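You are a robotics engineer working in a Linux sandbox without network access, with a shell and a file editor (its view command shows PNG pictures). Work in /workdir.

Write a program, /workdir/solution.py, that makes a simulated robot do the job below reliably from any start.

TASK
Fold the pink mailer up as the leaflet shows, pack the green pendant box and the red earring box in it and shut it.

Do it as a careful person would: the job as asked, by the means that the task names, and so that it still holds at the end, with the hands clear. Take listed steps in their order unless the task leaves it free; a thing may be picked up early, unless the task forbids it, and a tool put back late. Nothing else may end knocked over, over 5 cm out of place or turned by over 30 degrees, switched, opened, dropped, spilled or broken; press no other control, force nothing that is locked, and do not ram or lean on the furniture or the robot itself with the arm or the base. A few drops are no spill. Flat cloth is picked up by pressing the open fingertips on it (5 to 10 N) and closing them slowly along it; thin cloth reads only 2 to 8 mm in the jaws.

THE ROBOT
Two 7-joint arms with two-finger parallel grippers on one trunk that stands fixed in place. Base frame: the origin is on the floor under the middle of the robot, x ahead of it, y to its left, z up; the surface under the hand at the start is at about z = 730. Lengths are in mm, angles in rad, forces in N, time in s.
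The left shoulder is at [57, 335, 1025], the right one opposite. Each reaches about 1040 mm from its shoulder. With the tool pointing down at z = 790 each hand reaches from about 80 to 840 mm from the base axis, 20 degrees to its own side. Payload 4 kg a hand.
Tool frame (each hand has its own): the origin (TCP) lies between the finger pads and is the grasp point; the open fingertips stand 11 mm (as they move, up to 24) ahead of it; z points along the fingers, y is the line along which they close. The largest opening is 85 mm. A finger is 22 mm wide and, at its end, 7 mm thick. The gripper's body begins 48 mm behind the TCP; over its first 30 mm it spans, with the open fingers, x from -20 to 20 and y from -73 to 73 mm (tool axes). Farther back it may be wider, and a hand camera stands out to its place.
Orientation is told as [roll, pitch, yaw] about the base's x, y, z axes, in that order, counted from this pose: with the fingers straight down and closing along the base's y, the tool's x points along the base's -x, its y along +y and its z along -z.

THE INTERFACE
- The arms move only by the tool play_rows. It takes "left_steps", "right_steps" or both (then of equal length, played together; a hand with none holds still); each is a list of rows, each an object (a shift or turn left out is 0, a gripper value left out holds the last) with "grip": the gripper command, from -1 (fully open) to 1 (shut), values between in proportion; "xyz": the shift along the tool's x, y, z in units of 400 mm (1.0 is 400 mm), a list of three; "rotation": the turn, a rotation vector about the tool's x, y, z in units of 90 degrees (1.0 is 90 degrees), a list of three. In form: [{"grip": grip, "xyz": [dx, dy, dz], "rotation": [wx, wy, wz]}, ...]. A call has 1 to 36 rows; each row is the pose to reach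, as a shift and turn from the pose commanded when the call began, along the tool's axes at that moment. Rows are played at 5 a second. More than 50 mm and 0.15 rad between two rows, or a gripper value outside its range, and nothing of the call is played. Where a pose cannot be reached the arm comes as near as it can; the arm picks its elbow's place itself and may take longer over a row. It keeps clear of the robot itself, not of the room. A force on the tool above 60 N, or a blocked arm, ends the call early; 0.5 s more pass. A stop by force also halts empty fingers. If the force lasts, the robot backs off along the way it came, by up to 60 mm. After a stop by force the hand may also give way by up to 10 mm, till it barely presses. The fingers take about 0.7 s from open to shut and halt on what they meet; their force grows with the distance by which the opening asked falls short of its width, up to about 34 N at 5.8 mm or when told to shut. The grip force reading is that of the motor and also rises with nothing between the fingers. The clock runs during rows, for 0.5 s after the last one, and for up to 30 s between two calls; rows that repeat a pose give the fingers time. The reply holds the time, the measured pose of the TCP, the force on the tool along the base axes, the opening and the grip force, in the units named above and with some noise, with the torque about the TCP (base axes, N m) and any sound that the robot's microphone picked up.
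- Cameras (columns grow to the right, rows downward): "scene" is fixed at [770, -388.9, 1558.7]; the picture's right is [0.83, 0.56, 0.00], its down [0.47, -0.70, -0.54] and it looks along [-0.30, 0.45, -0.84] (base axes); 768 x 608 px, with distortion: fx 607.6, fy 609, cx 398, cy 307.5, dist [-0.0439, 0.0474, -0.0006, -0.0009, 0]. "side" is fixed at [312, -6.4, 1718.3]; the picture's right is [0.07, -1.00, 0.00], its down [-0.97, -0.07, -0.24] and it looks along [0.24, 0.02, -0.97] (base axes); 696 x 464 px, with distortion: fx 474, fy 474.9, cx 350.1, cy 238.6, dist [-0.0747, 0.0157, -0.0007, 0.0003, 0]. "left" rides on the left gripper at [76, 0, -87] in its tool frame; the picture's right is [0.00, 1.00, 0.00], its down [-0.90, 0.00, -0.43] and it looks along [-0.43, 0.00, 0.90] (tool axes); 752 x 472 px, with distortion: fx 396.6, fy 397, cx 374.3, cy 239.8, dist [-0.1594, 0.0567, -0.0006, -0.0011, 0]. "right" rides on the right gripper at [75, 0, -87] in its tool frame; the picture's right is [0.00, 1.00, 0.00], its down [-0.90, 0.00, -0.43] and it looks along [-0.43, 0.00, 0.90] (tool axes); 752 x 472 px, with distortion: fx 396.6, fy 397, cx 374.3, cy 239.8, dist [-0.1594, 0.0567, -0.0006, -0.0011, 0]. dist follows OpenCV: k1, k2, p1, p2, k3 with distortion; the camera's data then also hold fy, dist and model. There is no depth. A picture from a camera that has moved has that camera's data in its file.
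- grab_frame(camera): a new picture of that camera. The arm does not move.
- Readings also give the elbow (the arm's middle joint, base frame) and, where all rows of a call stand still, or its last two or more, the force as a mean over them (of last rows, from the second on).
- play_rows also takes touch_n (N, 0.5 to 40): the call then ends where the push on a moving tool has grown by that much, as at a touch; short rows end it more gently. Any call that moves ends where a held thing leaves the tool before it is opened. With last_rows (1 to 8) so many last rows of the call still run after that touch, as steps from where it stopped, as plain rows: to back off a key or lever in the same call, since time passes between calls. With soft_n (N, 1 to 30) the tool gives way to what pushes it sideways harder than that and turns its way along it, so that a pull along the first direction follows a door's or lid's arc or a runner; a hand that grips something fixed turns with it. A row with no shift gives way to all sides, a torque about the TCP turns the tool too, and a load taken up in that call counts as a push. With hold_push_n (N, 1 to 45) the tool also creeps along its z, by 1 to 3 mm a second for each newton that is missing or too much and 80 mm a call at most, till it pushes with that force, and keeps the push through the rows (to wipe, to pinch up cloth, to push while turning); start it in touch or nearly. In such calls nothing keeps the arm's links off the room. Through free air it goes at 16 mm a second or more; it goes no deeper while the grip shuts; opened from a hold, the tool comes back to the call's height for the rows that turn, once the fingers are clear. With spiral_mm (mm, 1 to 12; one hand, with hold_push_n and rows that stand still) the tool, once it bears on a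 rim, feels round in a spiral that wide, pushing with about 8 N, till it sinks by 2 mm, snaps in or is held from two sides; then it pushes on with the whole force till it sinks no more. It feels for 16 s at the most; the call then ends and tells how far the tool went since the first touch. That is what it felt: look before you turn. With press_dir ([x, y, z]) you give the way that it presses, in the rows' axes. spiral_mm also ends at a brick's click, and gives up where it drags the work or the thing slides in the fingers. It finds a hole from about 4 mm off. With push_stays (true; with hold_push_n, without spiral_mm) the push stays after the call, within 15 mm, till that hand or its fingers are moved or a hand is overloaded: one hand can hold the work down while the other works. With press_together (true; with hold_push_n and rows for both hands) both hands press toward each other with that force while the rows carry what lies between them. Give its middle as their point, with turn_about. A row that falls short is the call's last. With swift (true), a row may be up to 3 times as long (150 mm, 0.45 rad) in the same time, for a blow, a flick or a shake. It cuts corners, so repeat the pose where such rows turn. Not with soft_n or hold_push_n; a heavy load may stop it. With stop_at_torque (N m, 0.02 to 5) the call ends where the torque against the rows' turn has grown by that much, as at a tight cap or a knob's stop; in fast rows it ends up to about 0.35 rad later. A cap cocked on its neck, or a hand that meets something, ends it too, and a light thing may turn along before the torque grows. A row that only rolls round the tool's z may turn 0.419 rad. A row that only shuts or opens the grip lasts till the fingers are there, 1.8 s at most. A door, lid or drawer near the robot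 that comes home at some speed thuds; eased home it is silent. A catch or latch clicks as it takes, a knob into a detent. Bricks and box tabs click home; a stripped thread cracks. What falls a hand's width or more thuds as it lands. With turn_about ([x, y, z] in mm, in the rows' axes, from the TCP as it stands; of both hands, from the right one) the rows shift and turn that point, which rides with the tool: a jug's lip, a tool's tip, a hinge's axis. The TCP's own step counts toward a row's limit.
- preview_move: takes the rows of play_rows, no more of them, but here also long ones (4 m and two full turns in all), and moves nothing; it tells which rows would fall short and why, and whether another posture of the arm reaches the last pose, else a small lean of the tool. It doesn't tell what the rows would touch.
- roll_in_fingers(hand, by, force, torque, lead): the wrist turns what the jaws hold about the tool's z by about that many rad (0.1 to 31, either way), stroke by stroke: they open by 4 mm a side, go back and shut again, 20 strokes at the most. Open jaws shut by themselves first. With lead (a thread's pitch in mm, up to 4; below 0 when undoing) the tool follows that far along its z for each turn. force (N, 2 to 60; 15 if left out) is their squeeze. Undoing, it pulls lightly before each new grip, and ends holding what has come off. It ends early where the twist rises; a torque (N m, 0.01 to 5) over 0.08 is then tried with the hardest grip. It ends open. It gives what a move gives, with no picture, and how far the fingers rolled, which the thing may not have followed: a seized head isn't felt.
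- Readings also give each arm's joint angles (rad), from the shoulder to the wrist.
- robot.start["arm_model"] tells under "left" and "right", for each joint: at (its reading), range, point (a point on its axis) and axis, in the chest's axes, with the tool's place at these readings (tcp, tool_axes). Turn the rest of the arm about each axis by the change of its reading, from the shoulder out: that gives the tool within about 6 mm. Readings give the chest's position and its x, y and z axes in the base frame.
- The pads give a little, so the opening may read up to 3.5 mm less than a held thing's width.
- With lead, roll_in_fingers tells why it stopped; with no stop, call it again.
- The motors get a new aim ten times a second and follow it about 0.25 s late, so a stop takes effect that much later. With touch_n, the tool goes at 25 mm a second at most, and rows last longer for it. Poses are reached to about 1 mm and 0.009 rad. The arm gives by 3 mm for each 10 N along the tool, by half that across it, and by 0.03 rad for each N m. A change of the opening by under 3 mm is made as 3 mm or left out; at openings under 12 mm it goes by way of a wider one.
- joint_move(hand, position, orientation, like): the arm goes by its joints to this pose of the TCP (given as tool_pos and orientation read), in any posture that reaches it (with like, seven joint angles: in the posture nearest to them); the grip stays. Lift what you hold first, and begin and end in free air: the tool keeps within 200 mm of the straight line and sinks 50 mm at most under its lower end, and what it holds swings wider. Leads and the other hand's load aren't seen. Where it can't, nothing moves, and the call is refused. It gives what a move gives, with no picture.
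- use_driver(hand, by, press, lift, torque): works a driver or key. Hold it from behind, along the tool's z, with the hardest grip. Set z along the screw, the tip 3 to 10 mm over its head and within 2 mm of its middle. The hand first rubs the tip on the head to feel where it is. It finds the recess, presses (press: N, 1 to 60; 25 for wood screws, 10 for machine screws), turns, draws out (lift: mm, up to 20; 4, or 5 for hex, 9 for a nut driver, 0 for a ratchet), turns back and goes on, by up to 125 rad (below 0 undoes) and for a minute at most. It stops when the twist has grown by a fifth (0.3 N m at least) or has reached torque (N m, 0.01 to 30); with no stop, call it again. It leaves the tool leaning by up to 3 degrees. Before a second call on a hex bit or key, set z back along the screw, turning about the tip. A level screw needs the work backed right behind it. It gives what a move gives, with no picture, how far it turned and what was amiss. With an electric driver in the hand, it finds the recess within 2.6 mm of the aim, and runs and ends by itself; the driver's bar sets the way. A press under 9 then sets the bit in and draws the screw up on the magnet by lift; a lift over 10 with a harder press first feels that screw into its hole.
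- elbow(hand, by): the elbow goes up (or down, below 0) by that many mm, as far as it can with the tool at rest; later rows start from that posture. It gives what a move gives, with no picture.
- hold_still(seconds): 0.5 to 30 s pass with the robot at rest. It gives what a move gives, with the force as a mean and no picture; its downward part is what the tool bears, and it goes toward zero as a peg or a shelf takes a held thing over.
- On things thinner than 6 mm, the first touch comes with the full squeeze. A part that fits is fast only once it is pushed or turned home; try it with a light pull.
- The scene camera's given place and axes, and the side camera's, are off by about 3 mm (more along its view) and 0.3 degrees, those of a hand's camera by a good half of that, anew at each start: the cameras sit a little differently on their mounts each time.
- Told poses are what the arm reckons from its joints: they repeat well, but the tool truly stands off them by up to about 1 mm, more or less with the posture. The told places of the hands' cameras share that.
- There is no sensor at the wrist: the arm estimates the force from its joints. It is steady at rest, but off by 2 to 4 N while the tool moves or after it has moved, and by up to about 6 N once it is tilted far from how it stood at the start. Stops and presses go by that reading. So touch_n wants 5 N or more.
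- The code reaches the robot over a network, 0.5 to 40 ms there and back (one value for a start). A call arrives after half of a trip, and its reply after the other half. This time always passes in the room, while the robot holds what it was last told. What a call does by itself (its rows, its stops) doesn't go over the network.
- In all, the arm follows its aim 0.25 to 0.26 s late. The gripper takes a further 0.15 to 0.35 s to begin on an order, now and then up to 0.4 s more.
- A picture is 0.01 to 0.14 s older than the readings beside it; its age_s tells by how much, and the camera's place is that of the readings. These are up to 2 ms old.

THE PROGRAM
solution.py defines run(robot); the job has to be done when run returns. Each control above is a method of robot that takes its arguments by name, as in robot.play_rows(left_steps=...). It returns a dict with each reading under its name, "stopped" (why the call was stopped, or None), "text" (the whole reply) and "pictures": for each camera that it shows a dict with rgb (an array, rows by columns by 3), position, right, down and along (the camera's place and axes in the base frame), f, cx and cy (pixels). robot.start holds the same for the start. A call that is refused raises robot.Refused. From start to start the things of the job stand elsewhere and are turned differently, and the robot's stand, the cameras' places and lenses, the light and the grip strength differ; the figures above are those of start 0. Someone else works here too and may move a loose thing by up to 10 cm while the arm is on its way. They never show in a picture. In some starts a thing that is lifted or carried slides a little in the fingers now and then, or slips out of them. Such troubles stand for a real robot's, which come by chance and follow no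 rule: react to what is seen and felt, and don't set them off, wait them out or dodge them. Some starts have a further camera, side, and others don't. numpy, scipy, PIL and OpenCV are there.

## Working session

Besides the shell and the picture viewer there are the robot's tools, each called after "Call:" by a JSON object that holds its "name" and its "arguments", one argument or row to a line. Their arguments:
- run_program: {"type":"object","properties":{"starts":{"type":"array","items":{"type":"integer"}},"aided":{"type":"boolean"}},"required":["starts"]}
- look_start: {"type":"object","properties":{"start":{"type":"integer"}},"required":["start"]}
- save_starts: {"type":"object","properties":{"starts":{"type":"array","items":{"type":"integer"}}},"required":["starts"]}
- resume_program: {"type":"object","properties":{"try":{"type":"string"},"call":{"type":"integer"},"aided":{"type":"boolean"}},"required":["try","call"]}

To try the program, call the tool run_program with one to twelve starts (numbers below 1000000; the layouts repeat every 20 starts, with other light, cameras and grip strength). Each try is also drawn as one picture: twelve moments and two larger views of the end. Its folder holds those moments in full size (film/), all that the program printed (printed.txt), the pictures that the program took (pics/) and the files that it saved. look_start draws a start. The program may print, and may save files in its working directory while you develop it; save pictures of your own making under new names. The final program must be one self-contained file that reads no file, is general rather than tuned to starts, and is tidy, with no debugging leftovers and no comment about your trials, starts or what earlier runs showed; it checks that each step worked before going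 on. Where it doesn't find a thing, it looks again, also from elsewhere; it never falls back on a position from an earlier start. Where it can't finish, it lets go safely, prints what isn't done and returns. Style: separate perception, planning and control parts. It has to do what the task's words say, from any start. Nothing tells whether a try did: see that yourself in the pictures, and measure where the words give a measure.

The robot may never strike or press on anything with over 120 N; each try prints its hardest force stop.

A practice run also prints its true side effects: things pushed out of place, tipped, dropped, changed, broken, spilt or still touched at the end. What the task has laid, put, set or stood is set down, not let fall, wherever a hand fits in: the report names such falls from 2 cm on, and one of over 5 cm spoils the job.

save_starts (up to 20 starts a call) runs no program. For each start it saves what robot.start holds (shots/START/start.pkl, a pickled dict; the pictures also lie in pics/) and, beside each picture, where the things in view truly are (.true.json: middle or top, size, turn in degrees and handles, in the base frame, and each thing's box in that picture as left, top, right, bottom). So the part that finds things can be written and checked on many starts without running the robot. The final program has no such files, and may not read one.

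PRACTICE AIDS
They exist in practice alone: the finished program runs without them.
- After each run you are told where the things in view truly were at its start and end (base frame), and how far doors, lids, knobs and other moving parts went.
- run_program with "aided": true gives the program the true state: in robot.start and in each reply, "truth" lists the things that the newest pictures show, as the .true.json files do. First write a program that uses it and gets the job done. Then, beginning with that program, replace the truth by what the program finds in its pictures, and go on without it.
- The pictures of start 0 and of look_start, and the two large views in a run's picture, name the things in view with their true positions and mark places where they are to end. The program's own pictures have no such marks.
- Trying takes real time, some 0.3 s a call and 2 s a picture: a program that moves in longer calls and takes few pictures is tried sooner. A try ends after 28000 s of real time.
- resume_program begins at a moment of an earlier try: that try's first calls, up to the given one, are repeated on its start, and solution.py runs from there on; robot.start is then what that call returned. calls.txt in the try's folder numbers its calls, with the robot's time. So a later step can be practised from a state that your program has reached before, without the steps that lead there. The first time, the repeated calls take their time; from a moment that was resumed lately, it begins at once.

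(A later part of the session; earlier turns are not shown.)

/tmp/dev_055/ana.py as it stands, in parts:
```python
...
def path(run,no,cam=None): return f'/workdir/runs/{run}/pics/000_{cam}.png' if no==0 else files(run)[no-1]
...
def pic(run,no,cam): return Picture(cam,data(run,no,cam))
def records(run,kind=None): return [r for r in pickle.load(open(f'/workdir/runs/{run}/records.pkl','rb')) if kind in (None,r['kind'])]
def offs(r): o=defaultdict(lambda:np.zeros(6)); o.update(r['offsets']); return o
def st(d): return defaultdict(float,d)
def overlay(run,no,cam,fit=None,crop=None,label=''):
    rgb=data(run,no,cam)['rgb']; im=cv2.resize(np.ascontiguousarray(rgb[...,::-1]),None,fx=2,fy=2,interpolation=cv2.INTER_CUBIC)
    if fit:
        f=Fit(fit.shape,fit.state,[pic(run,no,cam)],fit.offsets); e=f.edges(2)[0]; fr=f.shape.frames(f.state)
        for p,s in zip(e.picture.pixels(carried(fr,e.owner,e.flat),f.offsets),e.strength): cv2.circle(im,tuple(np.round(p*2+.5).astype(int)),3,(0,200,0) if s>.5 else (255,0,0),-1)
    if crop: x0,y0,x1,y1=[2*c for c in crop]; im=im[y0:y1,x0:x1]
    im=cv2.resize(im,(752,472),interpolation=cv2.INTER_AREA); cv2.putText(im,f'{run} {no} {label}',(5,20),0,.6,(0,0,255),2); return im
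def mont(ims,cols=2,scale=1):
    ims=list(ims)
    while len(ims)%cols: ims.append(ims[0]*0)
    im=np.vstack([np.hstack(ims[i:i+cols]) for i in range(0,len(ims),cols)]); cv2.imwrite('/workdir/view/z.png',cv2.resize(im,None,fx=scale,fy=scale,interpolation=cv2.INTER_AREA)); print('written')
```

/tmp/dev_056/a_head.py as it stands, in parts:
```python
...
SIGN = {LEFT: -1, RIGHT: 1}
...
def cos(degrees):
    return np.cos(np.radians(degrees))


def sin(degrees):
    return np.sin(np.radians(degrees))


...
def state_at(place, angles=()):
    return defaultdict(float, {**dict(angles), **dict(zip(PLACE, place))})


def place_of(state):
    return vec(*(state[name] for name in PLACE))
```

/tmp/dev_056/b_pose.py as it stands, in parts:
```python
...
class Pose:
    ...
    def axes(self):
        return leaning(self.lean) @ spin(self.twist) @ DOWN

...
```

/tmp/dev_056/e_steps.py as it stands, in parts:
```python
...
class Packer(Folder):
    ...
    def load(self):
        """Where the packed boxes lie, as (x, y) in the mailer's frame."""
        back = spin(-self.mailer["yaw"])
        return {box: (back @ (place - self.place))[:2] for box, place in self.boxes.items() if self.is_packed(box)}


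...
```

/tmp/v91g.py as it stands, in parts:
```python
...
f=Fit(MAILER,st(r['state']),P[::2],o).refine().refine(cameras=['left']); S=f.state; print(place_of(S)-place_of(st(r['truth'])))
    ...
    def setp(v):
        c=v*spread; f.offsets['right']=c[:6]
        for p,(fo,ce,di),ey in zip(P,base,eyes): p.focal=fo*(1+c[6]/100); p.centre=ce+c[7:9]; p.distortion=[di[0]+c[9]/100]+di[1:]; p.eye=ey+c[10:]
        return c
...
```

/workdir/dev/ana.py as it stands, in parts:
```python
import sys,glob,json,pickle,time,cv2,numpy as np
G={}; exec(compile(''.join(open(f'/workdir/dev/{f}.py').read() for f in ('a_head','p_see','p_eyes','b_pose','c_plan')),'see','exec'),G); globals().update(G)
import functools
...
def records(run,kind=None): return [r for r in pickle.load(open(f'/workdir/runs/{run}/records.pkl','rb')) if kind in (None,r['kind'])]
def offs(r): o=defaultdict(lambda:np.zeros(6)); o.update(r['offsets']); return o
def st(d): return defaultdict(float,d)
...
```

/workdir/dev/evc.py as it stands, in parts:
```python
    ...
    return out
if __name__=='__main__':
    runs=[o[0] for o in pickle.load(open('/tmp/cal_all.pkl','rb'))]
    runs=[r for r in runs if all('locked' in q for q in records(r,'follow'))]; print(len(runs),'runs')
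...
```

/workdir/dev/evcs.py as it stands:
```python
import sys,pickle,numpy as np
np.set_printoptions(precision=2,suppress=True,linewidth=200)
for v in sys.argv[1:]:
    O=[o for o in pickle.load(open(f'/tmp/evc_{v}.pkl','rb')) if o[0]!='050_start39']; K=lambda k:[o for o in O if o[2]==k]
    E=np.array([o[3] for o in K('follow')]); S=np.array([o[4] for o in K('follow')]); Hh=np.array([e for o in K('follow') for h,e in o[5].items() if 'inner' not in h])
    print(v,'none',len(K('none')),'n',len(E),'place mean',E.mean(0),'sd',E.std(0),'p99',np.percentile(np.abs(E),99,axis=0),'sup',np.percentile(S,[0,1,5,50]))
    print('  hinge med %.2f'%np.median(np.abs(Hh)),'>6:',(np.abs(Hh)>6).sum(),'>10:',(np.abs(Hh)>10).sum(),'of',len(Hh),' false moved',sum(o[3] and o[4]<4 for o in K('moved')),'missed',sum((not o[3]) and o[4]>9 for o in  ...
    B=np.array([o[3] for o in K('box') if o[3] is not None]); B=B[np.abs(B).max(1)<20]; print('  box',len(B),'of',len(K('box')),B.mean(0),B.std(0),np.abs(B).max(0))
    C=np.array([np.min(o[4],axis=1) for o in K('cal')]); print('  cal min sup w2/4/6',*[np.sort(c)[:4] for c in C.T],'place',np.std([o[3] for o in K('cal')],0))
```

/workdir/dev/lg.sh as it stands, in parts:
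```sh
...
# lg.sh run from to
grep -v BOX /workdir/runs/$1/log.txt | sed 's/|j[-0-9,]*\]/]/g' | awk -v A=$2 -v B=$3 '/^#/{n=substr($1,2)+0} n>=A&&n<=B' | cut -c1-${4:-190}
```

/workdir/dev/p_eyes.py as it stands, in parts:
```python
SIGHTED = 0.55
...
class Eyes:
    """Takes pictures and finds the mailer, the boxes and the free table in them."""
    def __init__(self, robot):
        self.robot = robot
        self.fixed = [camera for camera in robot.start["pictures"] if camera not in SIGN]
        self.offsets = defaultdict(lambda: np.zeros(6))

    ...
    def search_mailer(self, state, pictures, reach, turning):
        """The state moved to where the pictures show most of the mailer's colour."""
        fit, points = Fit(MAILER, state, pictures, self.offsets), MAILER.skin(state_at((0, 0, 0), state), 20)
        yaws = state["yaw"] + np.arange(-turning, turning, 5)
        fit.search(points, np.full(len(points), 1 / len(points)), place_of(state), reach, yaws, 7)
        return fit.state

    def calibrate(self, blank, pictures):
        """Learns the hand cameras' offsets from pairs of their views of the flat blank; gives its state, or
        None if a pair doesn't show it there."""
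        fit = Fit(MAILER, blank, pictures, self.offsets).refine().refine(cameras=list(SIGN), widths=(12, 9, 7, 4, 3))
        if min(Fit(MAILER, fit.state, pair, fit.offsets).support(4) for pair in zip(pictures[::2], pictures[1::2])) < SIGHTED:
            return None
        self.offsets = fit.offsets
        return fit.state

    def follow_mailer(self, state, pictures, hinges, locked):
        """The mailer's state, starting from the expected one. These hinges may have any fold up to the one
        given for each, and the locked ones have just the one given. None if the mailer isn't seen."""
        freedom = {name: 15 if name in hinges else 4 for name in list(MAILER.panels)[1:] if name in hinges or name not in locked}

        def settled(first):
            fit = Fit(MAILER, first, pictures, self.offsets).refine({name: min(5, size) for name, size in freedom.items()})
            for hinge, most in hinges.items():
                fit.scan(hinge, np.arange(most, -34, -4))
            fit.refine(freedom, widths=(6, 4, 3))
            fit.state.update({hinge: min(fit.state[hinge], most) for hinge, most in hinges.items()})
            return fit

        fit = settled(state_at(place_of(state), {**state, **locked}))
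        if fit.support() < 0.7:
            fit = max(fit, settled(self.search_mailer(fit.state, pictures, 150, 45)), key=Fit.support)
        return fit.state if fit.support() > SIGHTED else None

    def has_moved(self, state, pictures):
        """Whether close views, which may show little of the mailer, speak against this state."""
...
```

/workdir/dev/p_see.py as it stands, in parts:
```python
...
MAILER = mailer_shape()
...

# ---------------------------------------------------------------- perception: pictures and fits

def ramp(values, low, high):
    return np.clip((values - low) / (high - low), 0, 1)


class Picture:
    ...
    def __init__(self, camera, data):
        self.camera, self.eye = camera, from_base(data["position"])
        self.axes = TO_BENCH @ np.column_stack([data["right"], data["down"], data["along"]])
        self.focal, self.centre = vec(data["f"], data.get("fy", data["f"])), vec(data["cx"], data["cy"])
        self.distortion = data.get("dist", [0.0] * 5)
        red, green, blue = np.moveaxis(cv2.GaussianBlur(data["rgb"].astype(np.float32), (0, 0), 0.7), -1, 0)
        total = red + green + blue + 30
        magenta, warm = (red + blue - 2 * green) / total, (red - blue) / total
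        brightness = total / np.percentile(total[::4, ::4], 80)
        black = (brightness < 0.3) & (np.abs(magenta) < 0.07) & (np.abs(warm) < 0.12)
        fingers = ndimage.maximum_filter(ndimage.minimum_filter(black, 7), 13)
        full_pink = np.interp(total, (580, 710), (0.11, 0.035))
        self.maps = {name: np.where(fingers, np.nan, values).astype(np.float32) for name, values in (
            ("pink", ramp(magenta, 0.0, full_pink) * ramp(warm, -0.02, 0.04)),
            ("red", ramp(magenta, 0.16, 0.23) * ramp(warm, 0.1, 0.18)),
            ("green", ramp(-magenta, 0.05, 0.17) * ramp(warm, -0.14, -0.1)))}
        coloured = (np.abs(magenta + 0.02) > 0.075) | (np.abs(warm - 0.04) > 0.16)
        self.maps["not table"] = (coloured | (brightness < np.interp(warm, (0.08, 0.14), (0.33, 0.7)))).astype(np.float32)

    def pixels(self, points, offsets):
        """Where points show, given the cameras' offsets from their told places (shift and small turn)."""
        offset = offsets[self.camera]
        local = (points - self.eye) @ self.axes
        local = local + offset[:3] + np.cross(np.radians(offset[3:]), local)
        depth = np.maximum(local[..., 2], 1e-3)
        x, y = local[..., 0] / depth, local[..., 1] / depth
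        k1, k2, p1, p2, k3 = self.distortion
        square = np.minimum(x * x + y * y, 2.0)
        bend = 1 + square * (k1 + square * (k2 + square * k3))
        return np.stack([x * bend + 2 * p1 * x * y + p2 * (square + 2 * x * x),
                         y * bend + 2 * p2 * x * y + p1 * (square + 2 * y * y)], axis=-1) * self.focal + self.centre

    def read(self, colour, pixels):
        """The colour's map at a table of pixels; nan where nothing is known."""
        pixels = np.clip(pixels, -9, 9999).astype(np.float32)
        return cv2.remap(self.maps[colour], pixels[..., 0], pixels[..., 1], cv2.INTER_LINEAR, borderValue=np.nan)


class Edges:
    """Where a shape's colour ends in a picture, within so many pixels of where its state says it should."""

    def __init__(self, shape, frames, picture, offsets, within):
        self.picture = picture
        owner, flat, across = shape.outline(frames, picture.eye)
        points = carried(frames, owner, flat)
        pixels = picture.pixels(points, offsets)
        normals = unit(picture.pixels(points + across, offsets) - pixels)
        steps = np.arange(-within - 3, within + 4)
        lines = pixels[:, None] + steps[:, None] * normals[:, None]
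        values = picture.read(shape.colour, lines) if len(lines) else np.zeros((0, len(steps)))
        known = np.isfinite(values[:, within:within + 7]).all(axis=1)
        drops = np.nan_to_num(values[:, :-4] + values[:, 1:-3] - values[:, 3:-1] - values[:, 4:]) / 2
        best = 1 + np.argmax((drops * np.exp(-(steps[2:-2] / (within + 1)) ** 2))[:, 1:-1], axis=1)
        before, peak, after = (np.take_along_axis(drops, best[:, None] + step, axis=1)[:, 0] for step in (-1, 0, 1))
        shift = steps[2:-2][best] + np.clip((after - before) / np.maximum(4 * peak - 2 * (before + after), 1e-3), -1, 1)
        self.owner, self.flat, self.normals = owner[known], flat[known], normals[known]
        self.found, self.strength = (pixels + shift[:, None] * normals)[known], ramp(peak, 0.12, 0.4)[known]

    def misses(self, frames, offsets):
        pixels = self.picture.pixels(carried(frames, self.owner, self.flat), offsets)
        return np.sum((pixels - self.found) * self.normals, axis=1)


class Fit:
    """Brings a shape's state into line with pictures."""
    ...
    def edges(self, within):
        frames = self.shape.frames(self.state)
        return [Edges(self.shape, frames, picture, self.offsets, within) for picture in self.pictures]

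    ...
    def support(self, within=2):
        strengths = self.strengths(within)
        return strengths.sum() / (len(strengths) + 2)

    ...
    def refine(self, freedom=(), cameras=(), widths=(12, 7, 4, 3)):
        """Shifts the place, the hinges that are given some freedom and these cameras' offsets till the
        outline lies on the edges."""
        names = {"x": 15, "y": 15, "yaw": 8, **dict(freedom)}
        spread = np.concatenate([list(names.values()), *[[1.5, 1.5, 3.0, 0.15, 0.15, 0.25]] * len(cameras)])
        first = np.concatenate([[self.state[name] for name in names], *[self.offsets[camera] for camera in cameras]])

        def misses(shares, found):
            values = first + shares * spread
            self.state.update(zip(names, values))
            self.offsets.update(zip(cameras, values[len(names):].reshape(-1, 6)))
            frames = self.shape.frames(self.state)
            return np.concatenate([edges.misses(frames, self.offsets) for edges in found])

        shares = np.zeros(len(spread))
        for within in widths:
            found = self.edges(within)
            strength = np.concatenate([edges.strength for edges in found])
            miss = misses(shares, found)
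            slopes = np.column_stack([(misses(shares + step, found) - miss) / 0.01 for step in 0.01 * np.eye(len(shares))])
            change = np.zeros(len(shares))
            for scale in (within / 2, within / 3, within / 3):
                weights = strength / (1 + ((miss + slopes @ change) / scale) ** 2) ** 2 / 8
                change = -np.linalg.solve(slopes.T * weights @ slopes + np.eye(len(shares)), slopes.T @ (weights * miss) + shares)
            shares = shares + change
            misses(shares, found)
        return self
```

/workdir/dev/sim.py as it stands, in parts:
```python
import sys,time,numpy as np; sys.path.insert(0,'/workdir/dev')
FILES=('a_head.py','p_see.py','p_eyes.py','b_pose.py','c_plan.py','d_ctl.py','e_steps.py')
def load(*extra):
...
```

```bash
cd /workdir/dev; for s in 91 90 83 81; do echo $s; grep -E "overbend_walls.*press|drag_away.*press|raise_front.*press|fold_ears.*press" /workdir/runs/061_start$s/log.txt | sed 's/|j[-0-9,]*\]/]/g' | awk '{k=$3; l[k]=$0} END{for(k in l) print l[k]}' | cut -c1-110; done; cat /workdir/runs/061_start91/calls.txt | head -8 | cut -c1-200
```

```text
91
#194 t346 fold_ears:1357/press R[36,-9,6|1,-2,39|w0] 
#146 t234 overbend_walls:1340/press R[143,-4,6|-1,-0,43|w84] 
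#88 t122 raise_front_wall:1267/press L[-39,31,4|-0,-2,40|w0] 
#57 t79 drag_away:1253/press R[39,32,4|2,0,20|w0] 
90
#128 t260 fold_ears:1357/press R[35,-7,6|1,-4,37|w0] 
#80 t146 overbend_walls:1340/press R[142,-1,6|0,1,39|w84] 
#32 t49 raise_front_wall:1267/press L[-38,31,4|-2,-2,40|w0] 
83
#163 t309 fold_ears:1357/press R[35,-10,6|0,-4,36|w0] 
#116 t195 overbend_walls:1340/press R[142,-5,7|2,-3,44|w82] 
#52 t82 raise_front_wall:1267/press L[-40,29,4|1,1,40|w0] 
#38 t64 drag_away:1253/press R[38,29,5|2,-2,20|w0] 
81
#131 t258 fold_ears:1357/press R[36,-8,6|0,-4,35|w0] 
#83 t147 overbend_walls:1340/press R[143,-3,6|2,-4,43|w83] 
#34 t53 raise_front_wall:1267/press R[40,31,4|6,-3,42|w0] 
1 3.7 s play_rows
2 6.1 s play_rows
3 6.1 s grab_frame
4 6.2 s grab_frame
5 10.1 s play_rows
6 10.1 s grab_frame
7 10.2 s grab_frame
8 12.5 s play_rows
```

```bash
cd /workdir/dev; cat >> /tmp/v91g.py <<'E'
print('--- same edges')
setp(v); E=f.edges(4)
for name,spread in (('pose',[8,8,12,1.5,1.5,1.5]+[e6]*7),('pose+f',[8,8,12,1.5,1.5,1.5,3]+[e6]*6),('lens',[2,2,3,.2,.2,.2,3,10,10,5,e6,e6,e6]),('world',[2,2,3,.2,.2,.2]+[e6]*4+[6,6,6])):
    spread=np.array(spread)
    def res(v):
        setp(v); return np.concatenate([e.misses(fr,f.offsets)*np.sqrt(e.strength)/1.5 for e in E]+[v])
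    c=setp(least_squares(res,np.zeros(13),method='lm').x); print(name,c,[round(float(np.mean(np.abs(e.misses(fr,f.offsets))*e.strength)),2) for e in E])
E
python3 /tmp/v91g.py | tail -5
```

```text
--- same edges
pose [ 4.87 -1.88 -8.02 -0.7  -0.45 -0.31  0.    0.   -0.   -0.    0.    0.    0.  ] [4.06, 3.47]
pose+f [ 9.54 -7.54 41.37 -1.41 -1.02 -0.35 12.75  0.    0.   -0.    0.    0.    0.  ] [3.24, 3.03]
lens [ 7.57 -8.04 27.71  0.42  0.05 -0.24  9.43 -6.29 13.64 -1.83  0.    0.    0.  ] [3.27, 3.07]
world [-0.75  0.16 -2.03 -0.22 -0.21  0.45 -0.    0.    0.    0.   -0.24 -5.39 -8.82] [0.82, 0.62]
```

```bash
cd /workdir/dev; mkdir -p /tmp/dev_D; cp a_head.py p_see.py p_eyes.py b_pose.py c_plan.py d_ctl.py e_steps.py /tmp/dev_D/; python3 - <<'E'
s=open('p_see.py').read()
old=s[s.index('    def pixels(self'):s.index('        depth = np.maximum')]
new='''    def pixels(self, points, offsets):
        """Where points show, given how each camera is off its told place: its shift and small turn on its
        mount, and the small tilt in the room of the hand that carries it."""
        shift, twist, tilt = offsets[self.camera].reshape(3, 3)
        tilted = points + np.cross(np.radians(tilt), points - self.eye - CAMERA_TO_TCP * self.axes[:, 2])
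        local = (tilted - self.eye) @ self.axes
        local = local + shift + np.cross(np.radians(twist), local)
'''
s=s.replace(old,new)
s=s.replace('*[[1.5, 1.5, 3.0, 0.15, 0.15, 0.25]] * len(cameras)','*[USUAL_OFFSETS] * len(cameras)').replace('.reshape(-1, 6)','.reshape(-1, len(USUAL_OFFSETS))')
s=s.replace('''def ramp(values''','''CAMERA_TO_TCP = 115.0
USUAL_OFFSETS = (1.5, 1.5, 3.0, 0.15, 0.15, 0.2, 0.3, 0.3, 0.2)


def ramp(values''')
open('p_see.py','w').write(s)
s=open('p_eyes.py').read()
open('p_eyes.py','w').write(s.replace('np.zeros(6)','np.zeros(len(USUAL_OFFSETS))'))
s=open('ana.py').read()
open('ana.py','w').write(s.replace("def offs(r): o=defaultdict(lambda:np.zeros(6)); o.update(r['offsets']); return o","def offs(r): o=defaultdict(lambda:np.zeros(9)); o.update({k:np.r_[v,np.zeros(9-len(v))] for k,v in r['offsets'].items()}); return o"))
E
cat > /tmp/cal2.py <<'E'
import sys,os; sys.path.insert(0,'/workdir/dev')
from ana import *
from multiprocessing import Pool
np.set_printoptions(precision=2,suppress=True,linewidth=200)
src=''.join(open(f'/workdir/dev/{f}.py').read() for f in ('a_head','p_see','p_eyes','b_pose','c_plan'))
class Rb: start={'pictures':{}}
VS=eval(sys.argv[1]); HS=[]
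for u,w in VS:
    H={}; exec(src.replace('(12, 9, 7, 4, 3)',str(w)),H); H['USUAL_OFFSETS']=u; HS.append(H)
def one(run):
    cv2.setNumThreads(1); r=records(run,'calibrate')[0]; P=[pic(run,*p) for p in r['pics']]; out=[]
    for H in HS:
        e=H['Eyes'](Rb); g=e.calibrate(st(r['state']),P)
        out.append((run,dict(e.offsets),place_of(g)-place_of(st(r['truth'])),[Fit(MAILER,g,[p],e.offsets).support() for p in P]))
    return out
if __name__=='__main__':
    runs=[o[0] for o in pickle.load(open('/tmp/cal_all.pkl','rb')) if o[0]!='050_start39']
    with Pool(2) as p: OO=p.map(one,runs,1)
    for v,O in zip(VS,zip(*OO)):
        A=np.array([o[1][c] for o in O for c in SIGN]); E=np.array([o[2] for o in O]); print(v,'\n mean',A.mean(0),'sd',A.std(0),'\n place',E.mean(0),E.std(0),np.abs(E).max(0),'sup',np.sort([min(o[3]) for o in O])[:5])
        o=[o for o in O if o[0]=='061_start91'][0]; print(' 91:',*o[1].values(),o[2],np.array(o[3]))
E
export OMP_NUM_THREADS=1 OPENBLAS_NUM_THREADS=1; python3 /tmp/cal2.py "[((1.5,1.5,3,.15,.15,.25,1e-4,1e-4,1e-4),(12,9,7,4,3)),((1.5,1.5,3,.15,.15,.2,.2,.2,.15),(12,9,7,4,3)),((1.5,1.5,3,.15,.15,.2,.35,.35,.2),(12,9,7,4,3)),((1.5,1.5,3,.15,.15,.2,.35,.35,.2),(14,12,9,7,4,3)),((1.5,1.5,4,.15,.15,.2,.6,.6,.3),(14,12,9,7,4,3))]"
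```

```text
((1.5, 1.5, 3, 0.15, 0.15, 0.25, 0.0001, 0.0001, 0.0001), (12, 9, 7, 4, 3)) 
 mean [-0.23  0.47 -3.5  -0.02 -0.02 -0.03  0.    0.   -0.  ] sd [0.77 0.83 2.04 0.07 0.07 0.09 0.   0.   0.  ] 
 place [-0.04 -0.17  0.11] [0.89 1.02 0.27] [1.97 2.75 0.66] sup [0.41 0.78 0.78 0.85 0.91]
 91: [-0.8   0.76  0.41 -0.01 -0.08  0.04 -0.   -0.   -0.  ] [ 1.1   0.26  0.65 -0.04  0.09 -0.07  0.    0.    0.  ] [-0.64 -0.42  0.36] [0.97 0.5  0.99 0.41]
((1.5, 1.5, 3, 0.15, 0.15, 0.2, 0.2, 0.2, 0.15), (12, 9, 7, 4, 3)) 
 mean [-0.32  0.57 -3.73 -0.02 -0.02 -0.01  0.01 -0.   -0.01] sd [0.64 0.88 2.09 0.07 0.05 0.05 0.1  0.07 0.04] 
 place [-0.1  -0.16  0.13] [0.91 1.02 0.24] [1.93 2.29 0.55] sup [0.78 0.86 0.95 0.96 0.96]
 91: [-0.72  0.66 -0.14 -0.03 -0.07 -0.16 -0.34 -0.09 -0.03] [-0.77  3.21 -8.02 -0.2  -0.08  0.07  0.45  0.37 -0.19] [-1.68  1.56  0.11] [0.97 0.96 0.99 0.99]
((1.5, 1.5, 3, 0.15, 0.15, 0.2, 0.35, 0.35, 0.2), (12, 9, 7, 4, 3)) 
 mean [-0.32  0.57 -3.72 -0.02 -0.02 -0.01  0.02 -0.01 -0.01] sd [0.64 0.88 2.06 0.07 0.05 0.04 0.13 0.1  0.05] 
 place [-0.14 -0.21  0.13] [0.92 1.01 0.24] [2.24 2.51 0.56] sup [0.78 0.86 0.94 0.96 0.97]
 91: [-0.83  0.77 -0.28 -0.04 -0.08 -0.13 -0.33  0.02  0.02] [-0.93  3.25 -7.42 -0.19 -0.1   0.06  0.54  0.54 -0.21] [-0.87  1.22  0.1 ] [0.97 0.97 0.99 0.99]
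((1.5, 1.5, 3, 0.15, 0.15, 0.2, 0.35, 0.35, 0.2), (14, 12, 9, 7, 4, 3)) 
 mean [-0.32  0.57 -3.72 -0.02 -0.02 -0.01  0.02 -0.01 -0.01] sd [0.64 0.88 2.06 0.07 0.05 0.04 0.13 0.1  0.05] 
 place [-0.14 -0.21  0.13] [0.92 1.01 0.24] [2.24 2.5  0.56] sup [0.78 0.86 0.94 0.96 0.97]
 91: [-0.83  0.77 -0.28 -0.04 -0.08 -0.13 -0.33  0.02  0.02] [-0.93  3.25 -7.43 -0.19 -0.1   0.06  0.54  0.54 -0.21] [-0.87  1.22  0.1 ] [0.97 0.97 0.99 0.99]
((1.5, 1.5, 4, 0.15, 0.15, 0.2, 0.6, 0.6, 0.3), (14, 12, 9, 7, 4, 3)) 
 mean [-0.32  0.59 -3.9  -0.02 -0.02 -0.01  0.01 -0.01 -0.02] sd [0.63 0.88 2.15 0.07 0.05 0.04 0.15 0.13 0.07] 
 place [-0.16 -0.1   0.14] [0.96 1.05 0.24] [2.53 2.59 0.57] sup [0.78 0.86 0.95 0.96 0.97]
 91: [-0.88  0.86 -0.57 -0.04 -0.08 -0.08 -0.37  0.15  0.01] [-0.66  3.16 -7.62 -0.18 -0.1   0.03  0.49  0.64 -0.3 ] [0.1  1.41 0.15] [0.97 0.97 0.99 0.99]
```

```bash
cd /workdir/dev; export OMP_NUM_THREADS=1 OPENBLAS_NUM_THREADS=1; python3 evc.py E; python3 evcs.py A D E; python3 - <<'E'
import pickle,numpy as np
O=pickle.load(open('/tmp/evc_E.pkl','rb'))
print([(o[0],o[1]) for o in O if o[2]=='box' and o[3] is None])
print([(o[0],o[1],h,round(e)) for o in O if o[2]=='follow' and o[0]!='050_start39' for h,e in o[5].items() if abs(e)>6 and 'inner' not in h])
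print([(o[0],o[1],round(float(o[4]),2)) for o in O if o[2]=='follow' and o[4]<.76])
E
```

```text
44 runs
A none 0 n 671 place mean [-0.06 -0.43 -0.07] sd [1.11 1.35 0.36] p99 [2.84 3.28 0.87] sup [0.64 0.68 0.79 0.96]
  hinge med 1.01 >6: 14 >10: 3 of 744  false moved 3 missed 0
  box 296 of 297 [0.32 0.85] [1.06 1.29] [3.83 6.05]
  cal min sup w2/4/6 [0.38 0.55 0.77 0.86] [0.57 0.61 0.88 0.9 ] [0.59 0.84 0.9  0.95] place [0.94 1.14 0.27]
D none 0 n 671 place mean [ 0.02 -0.46 -0.06] sd [1.12 1.26 0.36] p99 [3.07 3.08 0.91] sup [0.68 0.72 0.82 0.96]
  hinge med 0.88 >6: 8 >10: 3 of 744  false moved 3 missed 0
  box 295 of 297 [0.26 0.96] [1.07 1.31] [3.73 6.96]
  cal min sup w2/4/6 [0.41 0.78 0.91 0.95] [0.59 0.81 0.95 0.96] [0.8  0.82 0.95 0.96] place [0.85 1.08 0.29]
E none 0 n 671 place mean [-0.08 -0.51 -0.05] sd [0.91 1.18 0.35] p99 [2.44 3.12 0.93] sup [0.67 0.73 0.84 0.97]
  hinge med 0.83 >6: 7 >10: 2 of 744  false moved 0 missed 0
  box 296 of 297 [0.11 0.83] [0.91 1.29] [3.12 6.77]
  cal min sup w2/4/6 [0.78 0.95 0.97 0.97] [0.81 0.95 0.97 0.97] [0.82 0.95 0.97 0.97] place [0.86 1.05 0.26]
[('054_start55', 270)]
[('055_start62', 354, 'flap', -15), ('055_start62', 377, 'flap', -10), ('055_start62', 400, 'flap', -13), ('055_start70', 125, 'right front ear', -8), ('055_start73', 124, 'right front ear', 6), ('061_start86', 161, 'right front ear', -7), ('061_start91', 214, 'left front ear', 7)]
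[('050_start24', 115, 0.73), ('055_start56', 105, 0.67), ('061_start85', 83, 0.73), ('061_start85', 114, 0.74), ('061_start85', 137, 0.71), ('061_start85', 168, 0.75), ('061_start85', 197, 0.76), ('061_start85', 216, 0.75), ('061_start85', 261, 0.68), ('061_start85', 284, 0.71), ('061_start85', 330, 0.72), ('061_start85', 353, 0.71), ('061_start85', 371, 0.72)]
```

```bash
cd /workdir/dev; cat > /tmp/v85.py <<'E'
import sys; sys.path.insert(0,'/workdir/dev')
from ana import *
O=pickle.load(open('/tmp/evc_E.pkl','rb')); ims=[]
for run,n in (('061_start85',261),('055_start56',105)):
    o=defaultdict(lambda:np.zeros(9)); o.update([x for x in O if x[0]==run and x[2]=='cal'][0][5]); print({k:np.round(v,1).tolist() for k,v in o.items()})
    r=[r for r in records(run,'follow') if r['n']==n][0]; P=[pic(run,*p) for p in r['pics']]
    f=Fit(MAILER,st(r['truth']),P,o).refine()
    ims+=[overlay(run,*p,f) for p in r['pics']]
mont(ims,2,.8)
E
python3 /tmp/v85.py
```

```text
{'left': [0.7, 0.8, -5.5, -0.0, 0.0, 0.1, 0.0, 0.1, -0.0], 'right': [-0.7, 1.5, -8.8, -0.1, -0.1, -0.1, 0.1, -0.0, 0.0]}
{'left': [-0.7, 1.3, -4.0, -0.1, -0.1, -0.1, 0.2, -0.1, 0.1], 'right': [0.3, -0.2, -6.4, 0.1, 0.0, 0.0, -0.1, 0.0, 0.0]}
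written
```

View /workdir/view/z.png

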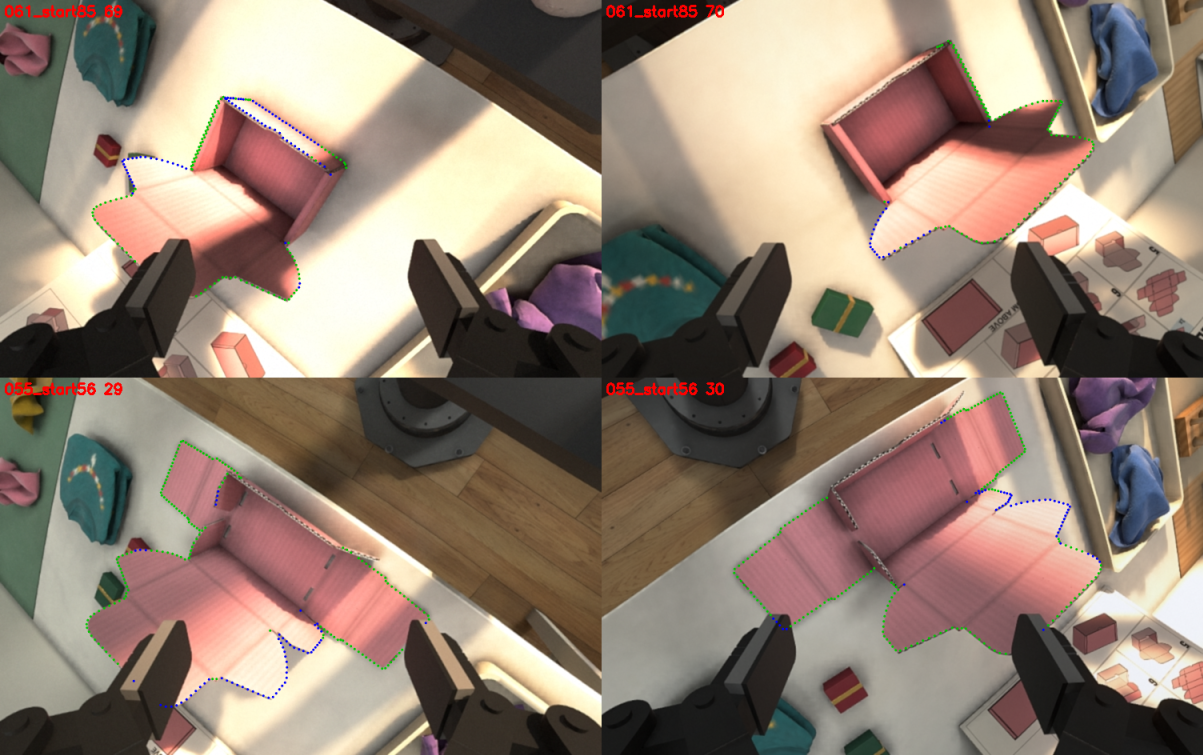

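```bash
cd /workdir/dev; mkdir -p /tmp/dev_E; cp a_head.py p_see.py p_eyes.py b_pose.py c_plan.py d_ctl.py e_steps.py /tmp/dev_E/; python3 - <<'E'
s=open('p_see.py').read()
s=s.replace('''        coloured = (np.abs''','''        self.maps["glare"] = (total > 705).astype(np.float32)
        coloured = (np.abs''')
old=s[s.index('        values = picture.read(shape.colour, lines)'):s.index('    def misses(self')]
new='''        values, glare = (picture.read(name, lines) if len(lines) else lines[..., 0] for name in (shape.colour, "glare"))
        drops = np.nan_to_num(values[:, :-4] + values[:, 1:-3] - values[:, 3:-1] - values[:, 4:]) / 2
        best = 1 + np.argmax((drops * np.exp(-(steps[2:-2] / (within + 1)) ** 2))[:, 1:-1], axis=1)
        before, peak, after = (np.take_along_axis(drops, best[:, None] + step, axis=1)[:, 0] for step in (-1, 0, 1))
        shift = steps[2:-2][best] + np.clip((after - before) / np.maximum(4 * peak - 2 * (before + after), 1e-3), -1, 1)
        bleached = (shape is MAILER) & (glare[:, within] > 0.5) & (peak < 0.3)
        known = np.isfinite(values[:, within:within + 7]).all(axis=1) & ~bleached
        self.owner, self.flat, self.normals = owner[known], flat[known], normals[known]
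        self.found, self.strength = (pixels + shift[:, None] * normals)[known], ramp(peak, 0.12, 0.4)[known]

'''
s=s.replace(old,new)
s=s.replace('''within so many pixels of where its state says it should."""''','''within so many pixels of where its state says it should.
    Points that a finger hides or that glare may have bleached are left out."""''')
open('p_see.py','w').write(s)
E
cat > /tmp/neg.py <<'E'
import sys; sys.path.insert(0,'/workdir/dev')
from ana import *
from multiprocessing import Pool
O=pickle.load(open('/tmp/evc_E.pkl','rb')); HS=[]
for d in ('/tmp/dev_E','/workdir/dev'):
    H={}; exec(''.join(open(f'{d}/{f}.py').read() for f in ('a_head','p_see','p_eyes','b_pose','c_plan')),H); HS.append(H)
class Rb: start={'pictures':{}}
def one(run):
    cv2.setNumThreads(1); rng=np.random.default_rng(1); out=np.zeros((2,5),int)
    for r in records(run):
        if r['kind'] not in('moved','follow'): continue
        P=[pic(run,*p) for p in r['pics']]; T=st(r['truth'])
        for size in (20,60):
            a=rng.uniform(0,360); S=st(r['state']); S['x']+=size*cos(a); S['y']+=size*sin(a)
            for k,H in enumerate(HS):
                e=H['Eyes'](Rb); e.offsets.update([x for x in O if x[0]==run and x[2]=='cal'][0][5])
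                if r['kind']=='moved': out[k,:2]+=1,not e.has_moved(S,P)
                elif size==60:
                    g=e.follow_mailer(S,P,r['hinges'],r['locked']); out[k,2:]+=1,g is None,g is not None and np.abs(place_of(g)-place_of(T)).max()>6
    return run,out.tolist()
with Pool(2) as p:
    for o in p.map(one,['061_start85','055_start56','052_start19','050_start24'],1): print(*o)
E
export OMP_NUM_THREADS=1 OPENBLAS_NUM_THREADS=1; python3 /tmp/neg.py; python3 evc.py F; python3 evcs.py E F
```

```text
061_start85 [[56, 0, 17, 2, 2], [56, 0, 17, 3, 3]]
055_start56 [[54, 0, 15, 2, 0], [54, 1, 15, 2, 0]]
052_start19 [[0, 0, 2, 0, 0], [0, 0, 2, 0, 0]]
050_start24 [[58, 0, 18, 1, 0], [58, 0, 18, 1, 0]]
44 runs
E none 0 n 671 place mean [-0.08 -0.51 -0.05] sd [0.91 1.18 0.35] p99 [2.44 3.12 0.93] sup [0.67 0.73 0.84 0.97]
  hinge med 0.83 >6: 7 >10: 2 of 744  false moved 0 missed 0
  box 296 of 297 [0.11 0.83] [0.91 1.29] [3.12 6.77]
  cal min sup w2/4/6 [0.78 0.95 0.97 0.97] [0.81 0.95 0.97 0.97] [0.82 0.95 0.97 0.97] place [0.86 1.05 0.26]
F none 0 n 671 place mean [-0.08 -0.51 -0.05] sd [0.91 1.18 0.35] p99 [2.44 3.12 0.93] sup [0.73 0.8  0.85 0.97]
  hinge med 0.83 >6: 8 >10: 3 of 744  false moved 0 missed 0
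  box 296 of 297 [0.11 0.84] [0.91 1.29] [3.12 6.77]
  cal min sup w2/4/6 [0.93 0.95 0.97 0.97] [0.94 0.95 0.97 0.97] [0.94 0.95 0.97 0.97] place [0.86 1.05 0.26]
```

```bash
cd /workdir/dev; cat > /tmp/neg2.py <<'E'
import sys; sys.path.insert(0,'/workdir/dev')
from ana import *
from multiprocessing import Pool
O=pickle.load(open('/tmp/evc_E.pkl','rb'))
class Rb: start={'pictures':{}}
def one(run):
    cv2.setNumThreads(1); rng=np.random.default_rng(1); out=[]; n=0
    for r in records(run,'follow'):
        P=[pic(run,*p) for p in r['pics']]; T=st(r['truth'])
        a=rng.uniform(0,360); size=rng.uniform(20,100); S=st(r['state']); S['x']+=size*cos(a); S['y']+=size*sin(a); S['yaw']+=rng.uniform(-10,10)
        e=Eyes(Rb); e.offsets.update([x for x in O if x[0]==run and x[2]=='cal'][0][5]); g=e.follow_mailer(S,P,r['hinges'],r['locked']); n+=1
        if g is None or np.abs(place_of(g)-place_of(T)).max()>6:
            q=e.search_mailer(S,P,150,45)
            out.append(f"{run} {r['n']} {list(r['hinges'])[:1]} "+('None' if g is None else f"{np.round(place_of(g)-place_of(T))} sup {Fit(MAILER,g,P,e.offsets).support():.2f}")+f" search {np.round(place_of(q)-place_of(T))}")
    return n,out
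with Pool(2) as p:
    R=p.map(one,['061_start85','055_start56','050_start24','061_start81','061_start87','061_start90','061_start91','061_start83'],1)
print(sum(r[0] for r in R)); [print(l) for r in R for l in r[1]]
E
export OMP_NUM_THREADS=1 OPENBLAS_NUM_THREADS=1; python3 /tmp/neg2.py
```

```text
134
061_start85 114 ['back wall'] [4. 8. 3.] sup 0.58 search [ 1. 17.  6.]
061_start85 216 ['left outer wall'] None search [-2. 12. -4.]
061_start85 330 [] [ 0.  7. -0.] sup 0.71 search [0. 8. 5.]
050_start24 67 ['back wall'] None search [ 5. -1.  1.]
061_start81 48 ['front wall'] [ 6. -3. -1.] sup 0.76 search [ 2.  6. -2.]
061_start81 74 ['back wall'] [ 1. -6.  2.] sup 0.56 search [-0.  0.  1.]
061_start91 280 ['left outer wall'] None search [-0.  4. -2.]
061_start83 92 ['back wall'] None search [ 0. -7.  1.]
```

```bash
cd /workdir/dev; python3 - <<'E'
s=open('p_eyes.py').read()
old=s[s.index('        fit = settled(state_at(place_of(state)'):s.index('        return fit.state if fit.support() > SIGHTED')]
new='''        expected = state_at(place_of(state), {**state, **locked})
        fit = settled(expected)
        for guess in (expected, fit.state):
            if fit.support() < 0.82:
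                fit = max(fit, settled(self.search_mailer(guess, pictures, 150, 45)), key=Fit.support)
'''
open('p_eyes.py','w').write(s.replace(old,new))
E
export OMP_NUM_THREADS=1 OPENBLAS_NUM_THREADS=1; python3 /tmp/neg2.py; python3 evc.py G; python3 evcs.py G
```

```text
134
061_start85 216 ['left outer wall'] None search [-2. 12. -4.]
44 runs
G none 0 n 671 place mean [-0.08 -0.51 -0.05] sd [0.91 1.18 0.35] p99 [2.44 3.12 1.  ] sup [0.73 0.81 0.85 0.97]
  hinge med 0.83 >6: 9 >10: 3 of 744  false moved 0 missed 0
  box 296 of 297 [0.11 0.84] [0.91 1.29] [3.12 6.77]
  cal min sup w2/4/6 [0.93 0.95 0.97 0.97] [0.94 0.95 0.97 0.97] [0.94 0.95 0.97 0.97] place [0.86 1.05 0.26]
```

```bash
cd /workdir/dev; python3 - <<'E'
import pickle,numpy as np
O=pickle.load(open('/tmp/evc_G.pkl','rb'))
print([(o[0],o[1],h,round(e)) for o in O if o[2]=='follow' and o[0]!='050_start39' for h,e in o[5].items() if abs(e)>6 and 'inner' not in h])
E
mkdir -p /tmp/dev_G; cp a_head.py p_see.py p_eyes.py b_pose.py c_plan.py d_ctl.py e_steps.py /tmp/dev_G/
./mkd.sh; python3 - <<'E'
import ast,re,collections
src=open('/workdir/solution.py').read(); t=ast.parse(src)
words=collections.Counter(re.findall(r'[A-Za-z_]\w*',src))
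names=set()
for n in ast.walk(t):
    if isinstance(n,(ast.FunctionDef,ast.ClassDef)): names.add(n.name)
    if isinstance(n,ast.Name) and isinstance(n.ctx,ast.Store): names.add(n.id)
    if isinstance(n,ast.Attribute) and isinstance(n.ctx,ast.Store): names.add(n.attr)
    if isinstance(n,ast.alias): names.add(n.asname or n.name)
print('used once:',[n for n in names if words[n]<2])
for f in ast.walk(t):
    if isinstance(f,ast.FunctionDef):
        used={n.id for n in ast.walk(f) if isinstance(n,ast.Name) and isinstance(n.ctx,ast.Load)}
        un=[a.arg for a in f.args.args if a.arg not in used and a.arg!='self']+[n.id for n in ast.walk(f) if isinstance(n,ast.Name) and isinstance(n.ctx,ast.Store) and n.id not in used and n.id!='_']
        if un: print(f.name,un)
L=src.split('\n'); print(len(L),'lines; >130:',sum(len(l)>130 for l in L),'>120:',sum(len(l)>120 for l in L),max(map(len,L)))
print(re.findall(r'open\(|pickle|truth|debug',src))
E
```

```text
[('050_start30', 170, 'left outer wall', 19), ('055_start62', 354, 'flap', -15), ('055_start62', 377, 'flap', -10), ('055_start62', 400, 'flap', -13), ('055_start70', 125, 'right front ear', -8), ('055_start73', 124, 'right front ear', 6), ('061_start86', 161, 'right front ear', -7), ('061_start91', 214, 'left front ear', 9), ('061_start91', 406, 'flap', -7)]
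ok
used once: ['run']
roll_side ['failed']
pack ['failed']
1690 lines; >130: 9 >120: 30 144
[]
```

```bash
cd /workdir/dev; cat > /tmp/v30.py <<'E'
import sys; sys.path.insert(0,'/workdir/dev')
from ana import *
O=pickle.load(open('/tmp/evc_E.pkl','rb'))
class Rb: start={'pictures':{}}
run='050_start30'; r=[r for r in records(run,'follow') if r['n']==170][0]; P=[pic(run,*p) for p in r['pics']]
e=Eyes(Rb); e.offsets.update([x for x in O if x[0]==run and x[2]=='cal'][0][5]); g=e.follow_mailer(st(r['state']),P,r['hinges'],r['locked'])
for nm,S in (('exp',r['state']),('true',r['truth']),('got',g)): print(nm,{k:round(S.get(k,0)) for k in ('left outer wall','left strip','left inner wall','left front ear','left back ear','front wall','back wall')},round(float(Fit(MAILER,st(S),P,e.offsets).support()),2))
print(r['hinges'],r['locked'])
for v in 'EFG': print([ (round(float(o[4]),2),{k:round(x) for k,x in o[5].items()}) for o in pickle.load(open(f'/tmp/evc_{v}.pkl','rb')) if o[0]==run and o[1]==170 and o[2]=='follow'])
E
python3 /tmp/v30.py
```

```text
exp {'left outer wall': 1, 'left strip': 52, 'left inner wall': -1, 'left front ear': 89, 'left back ear': 86, 'front wall': 87, 'back wall': 83} 0.69
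true {'left outer wall': 31, 'left strip': 49, 'left inner wall': 20, 'left front ear': 91, 'left back ear': 84, 'front wall': 78, 'back wall': 84} 0.96
got {'left outer wall': 50, 'left strip': 52, 'left inner wall': -2, 'left front ear': 90, 'left back ear': 86, 'front wall': 87, 'back wall': 82} 0.85
{'left outer wall': 80, 'left inner wall': 120} {}
[(0.9, {'left outer wall': 0, 'left inner wall': -4})]
[(0.85, {'left outer wall': 19, 'left inner wall': -23})]
[(0.85, {'left outer wall': 19, 'left inner wall': -23})]
```

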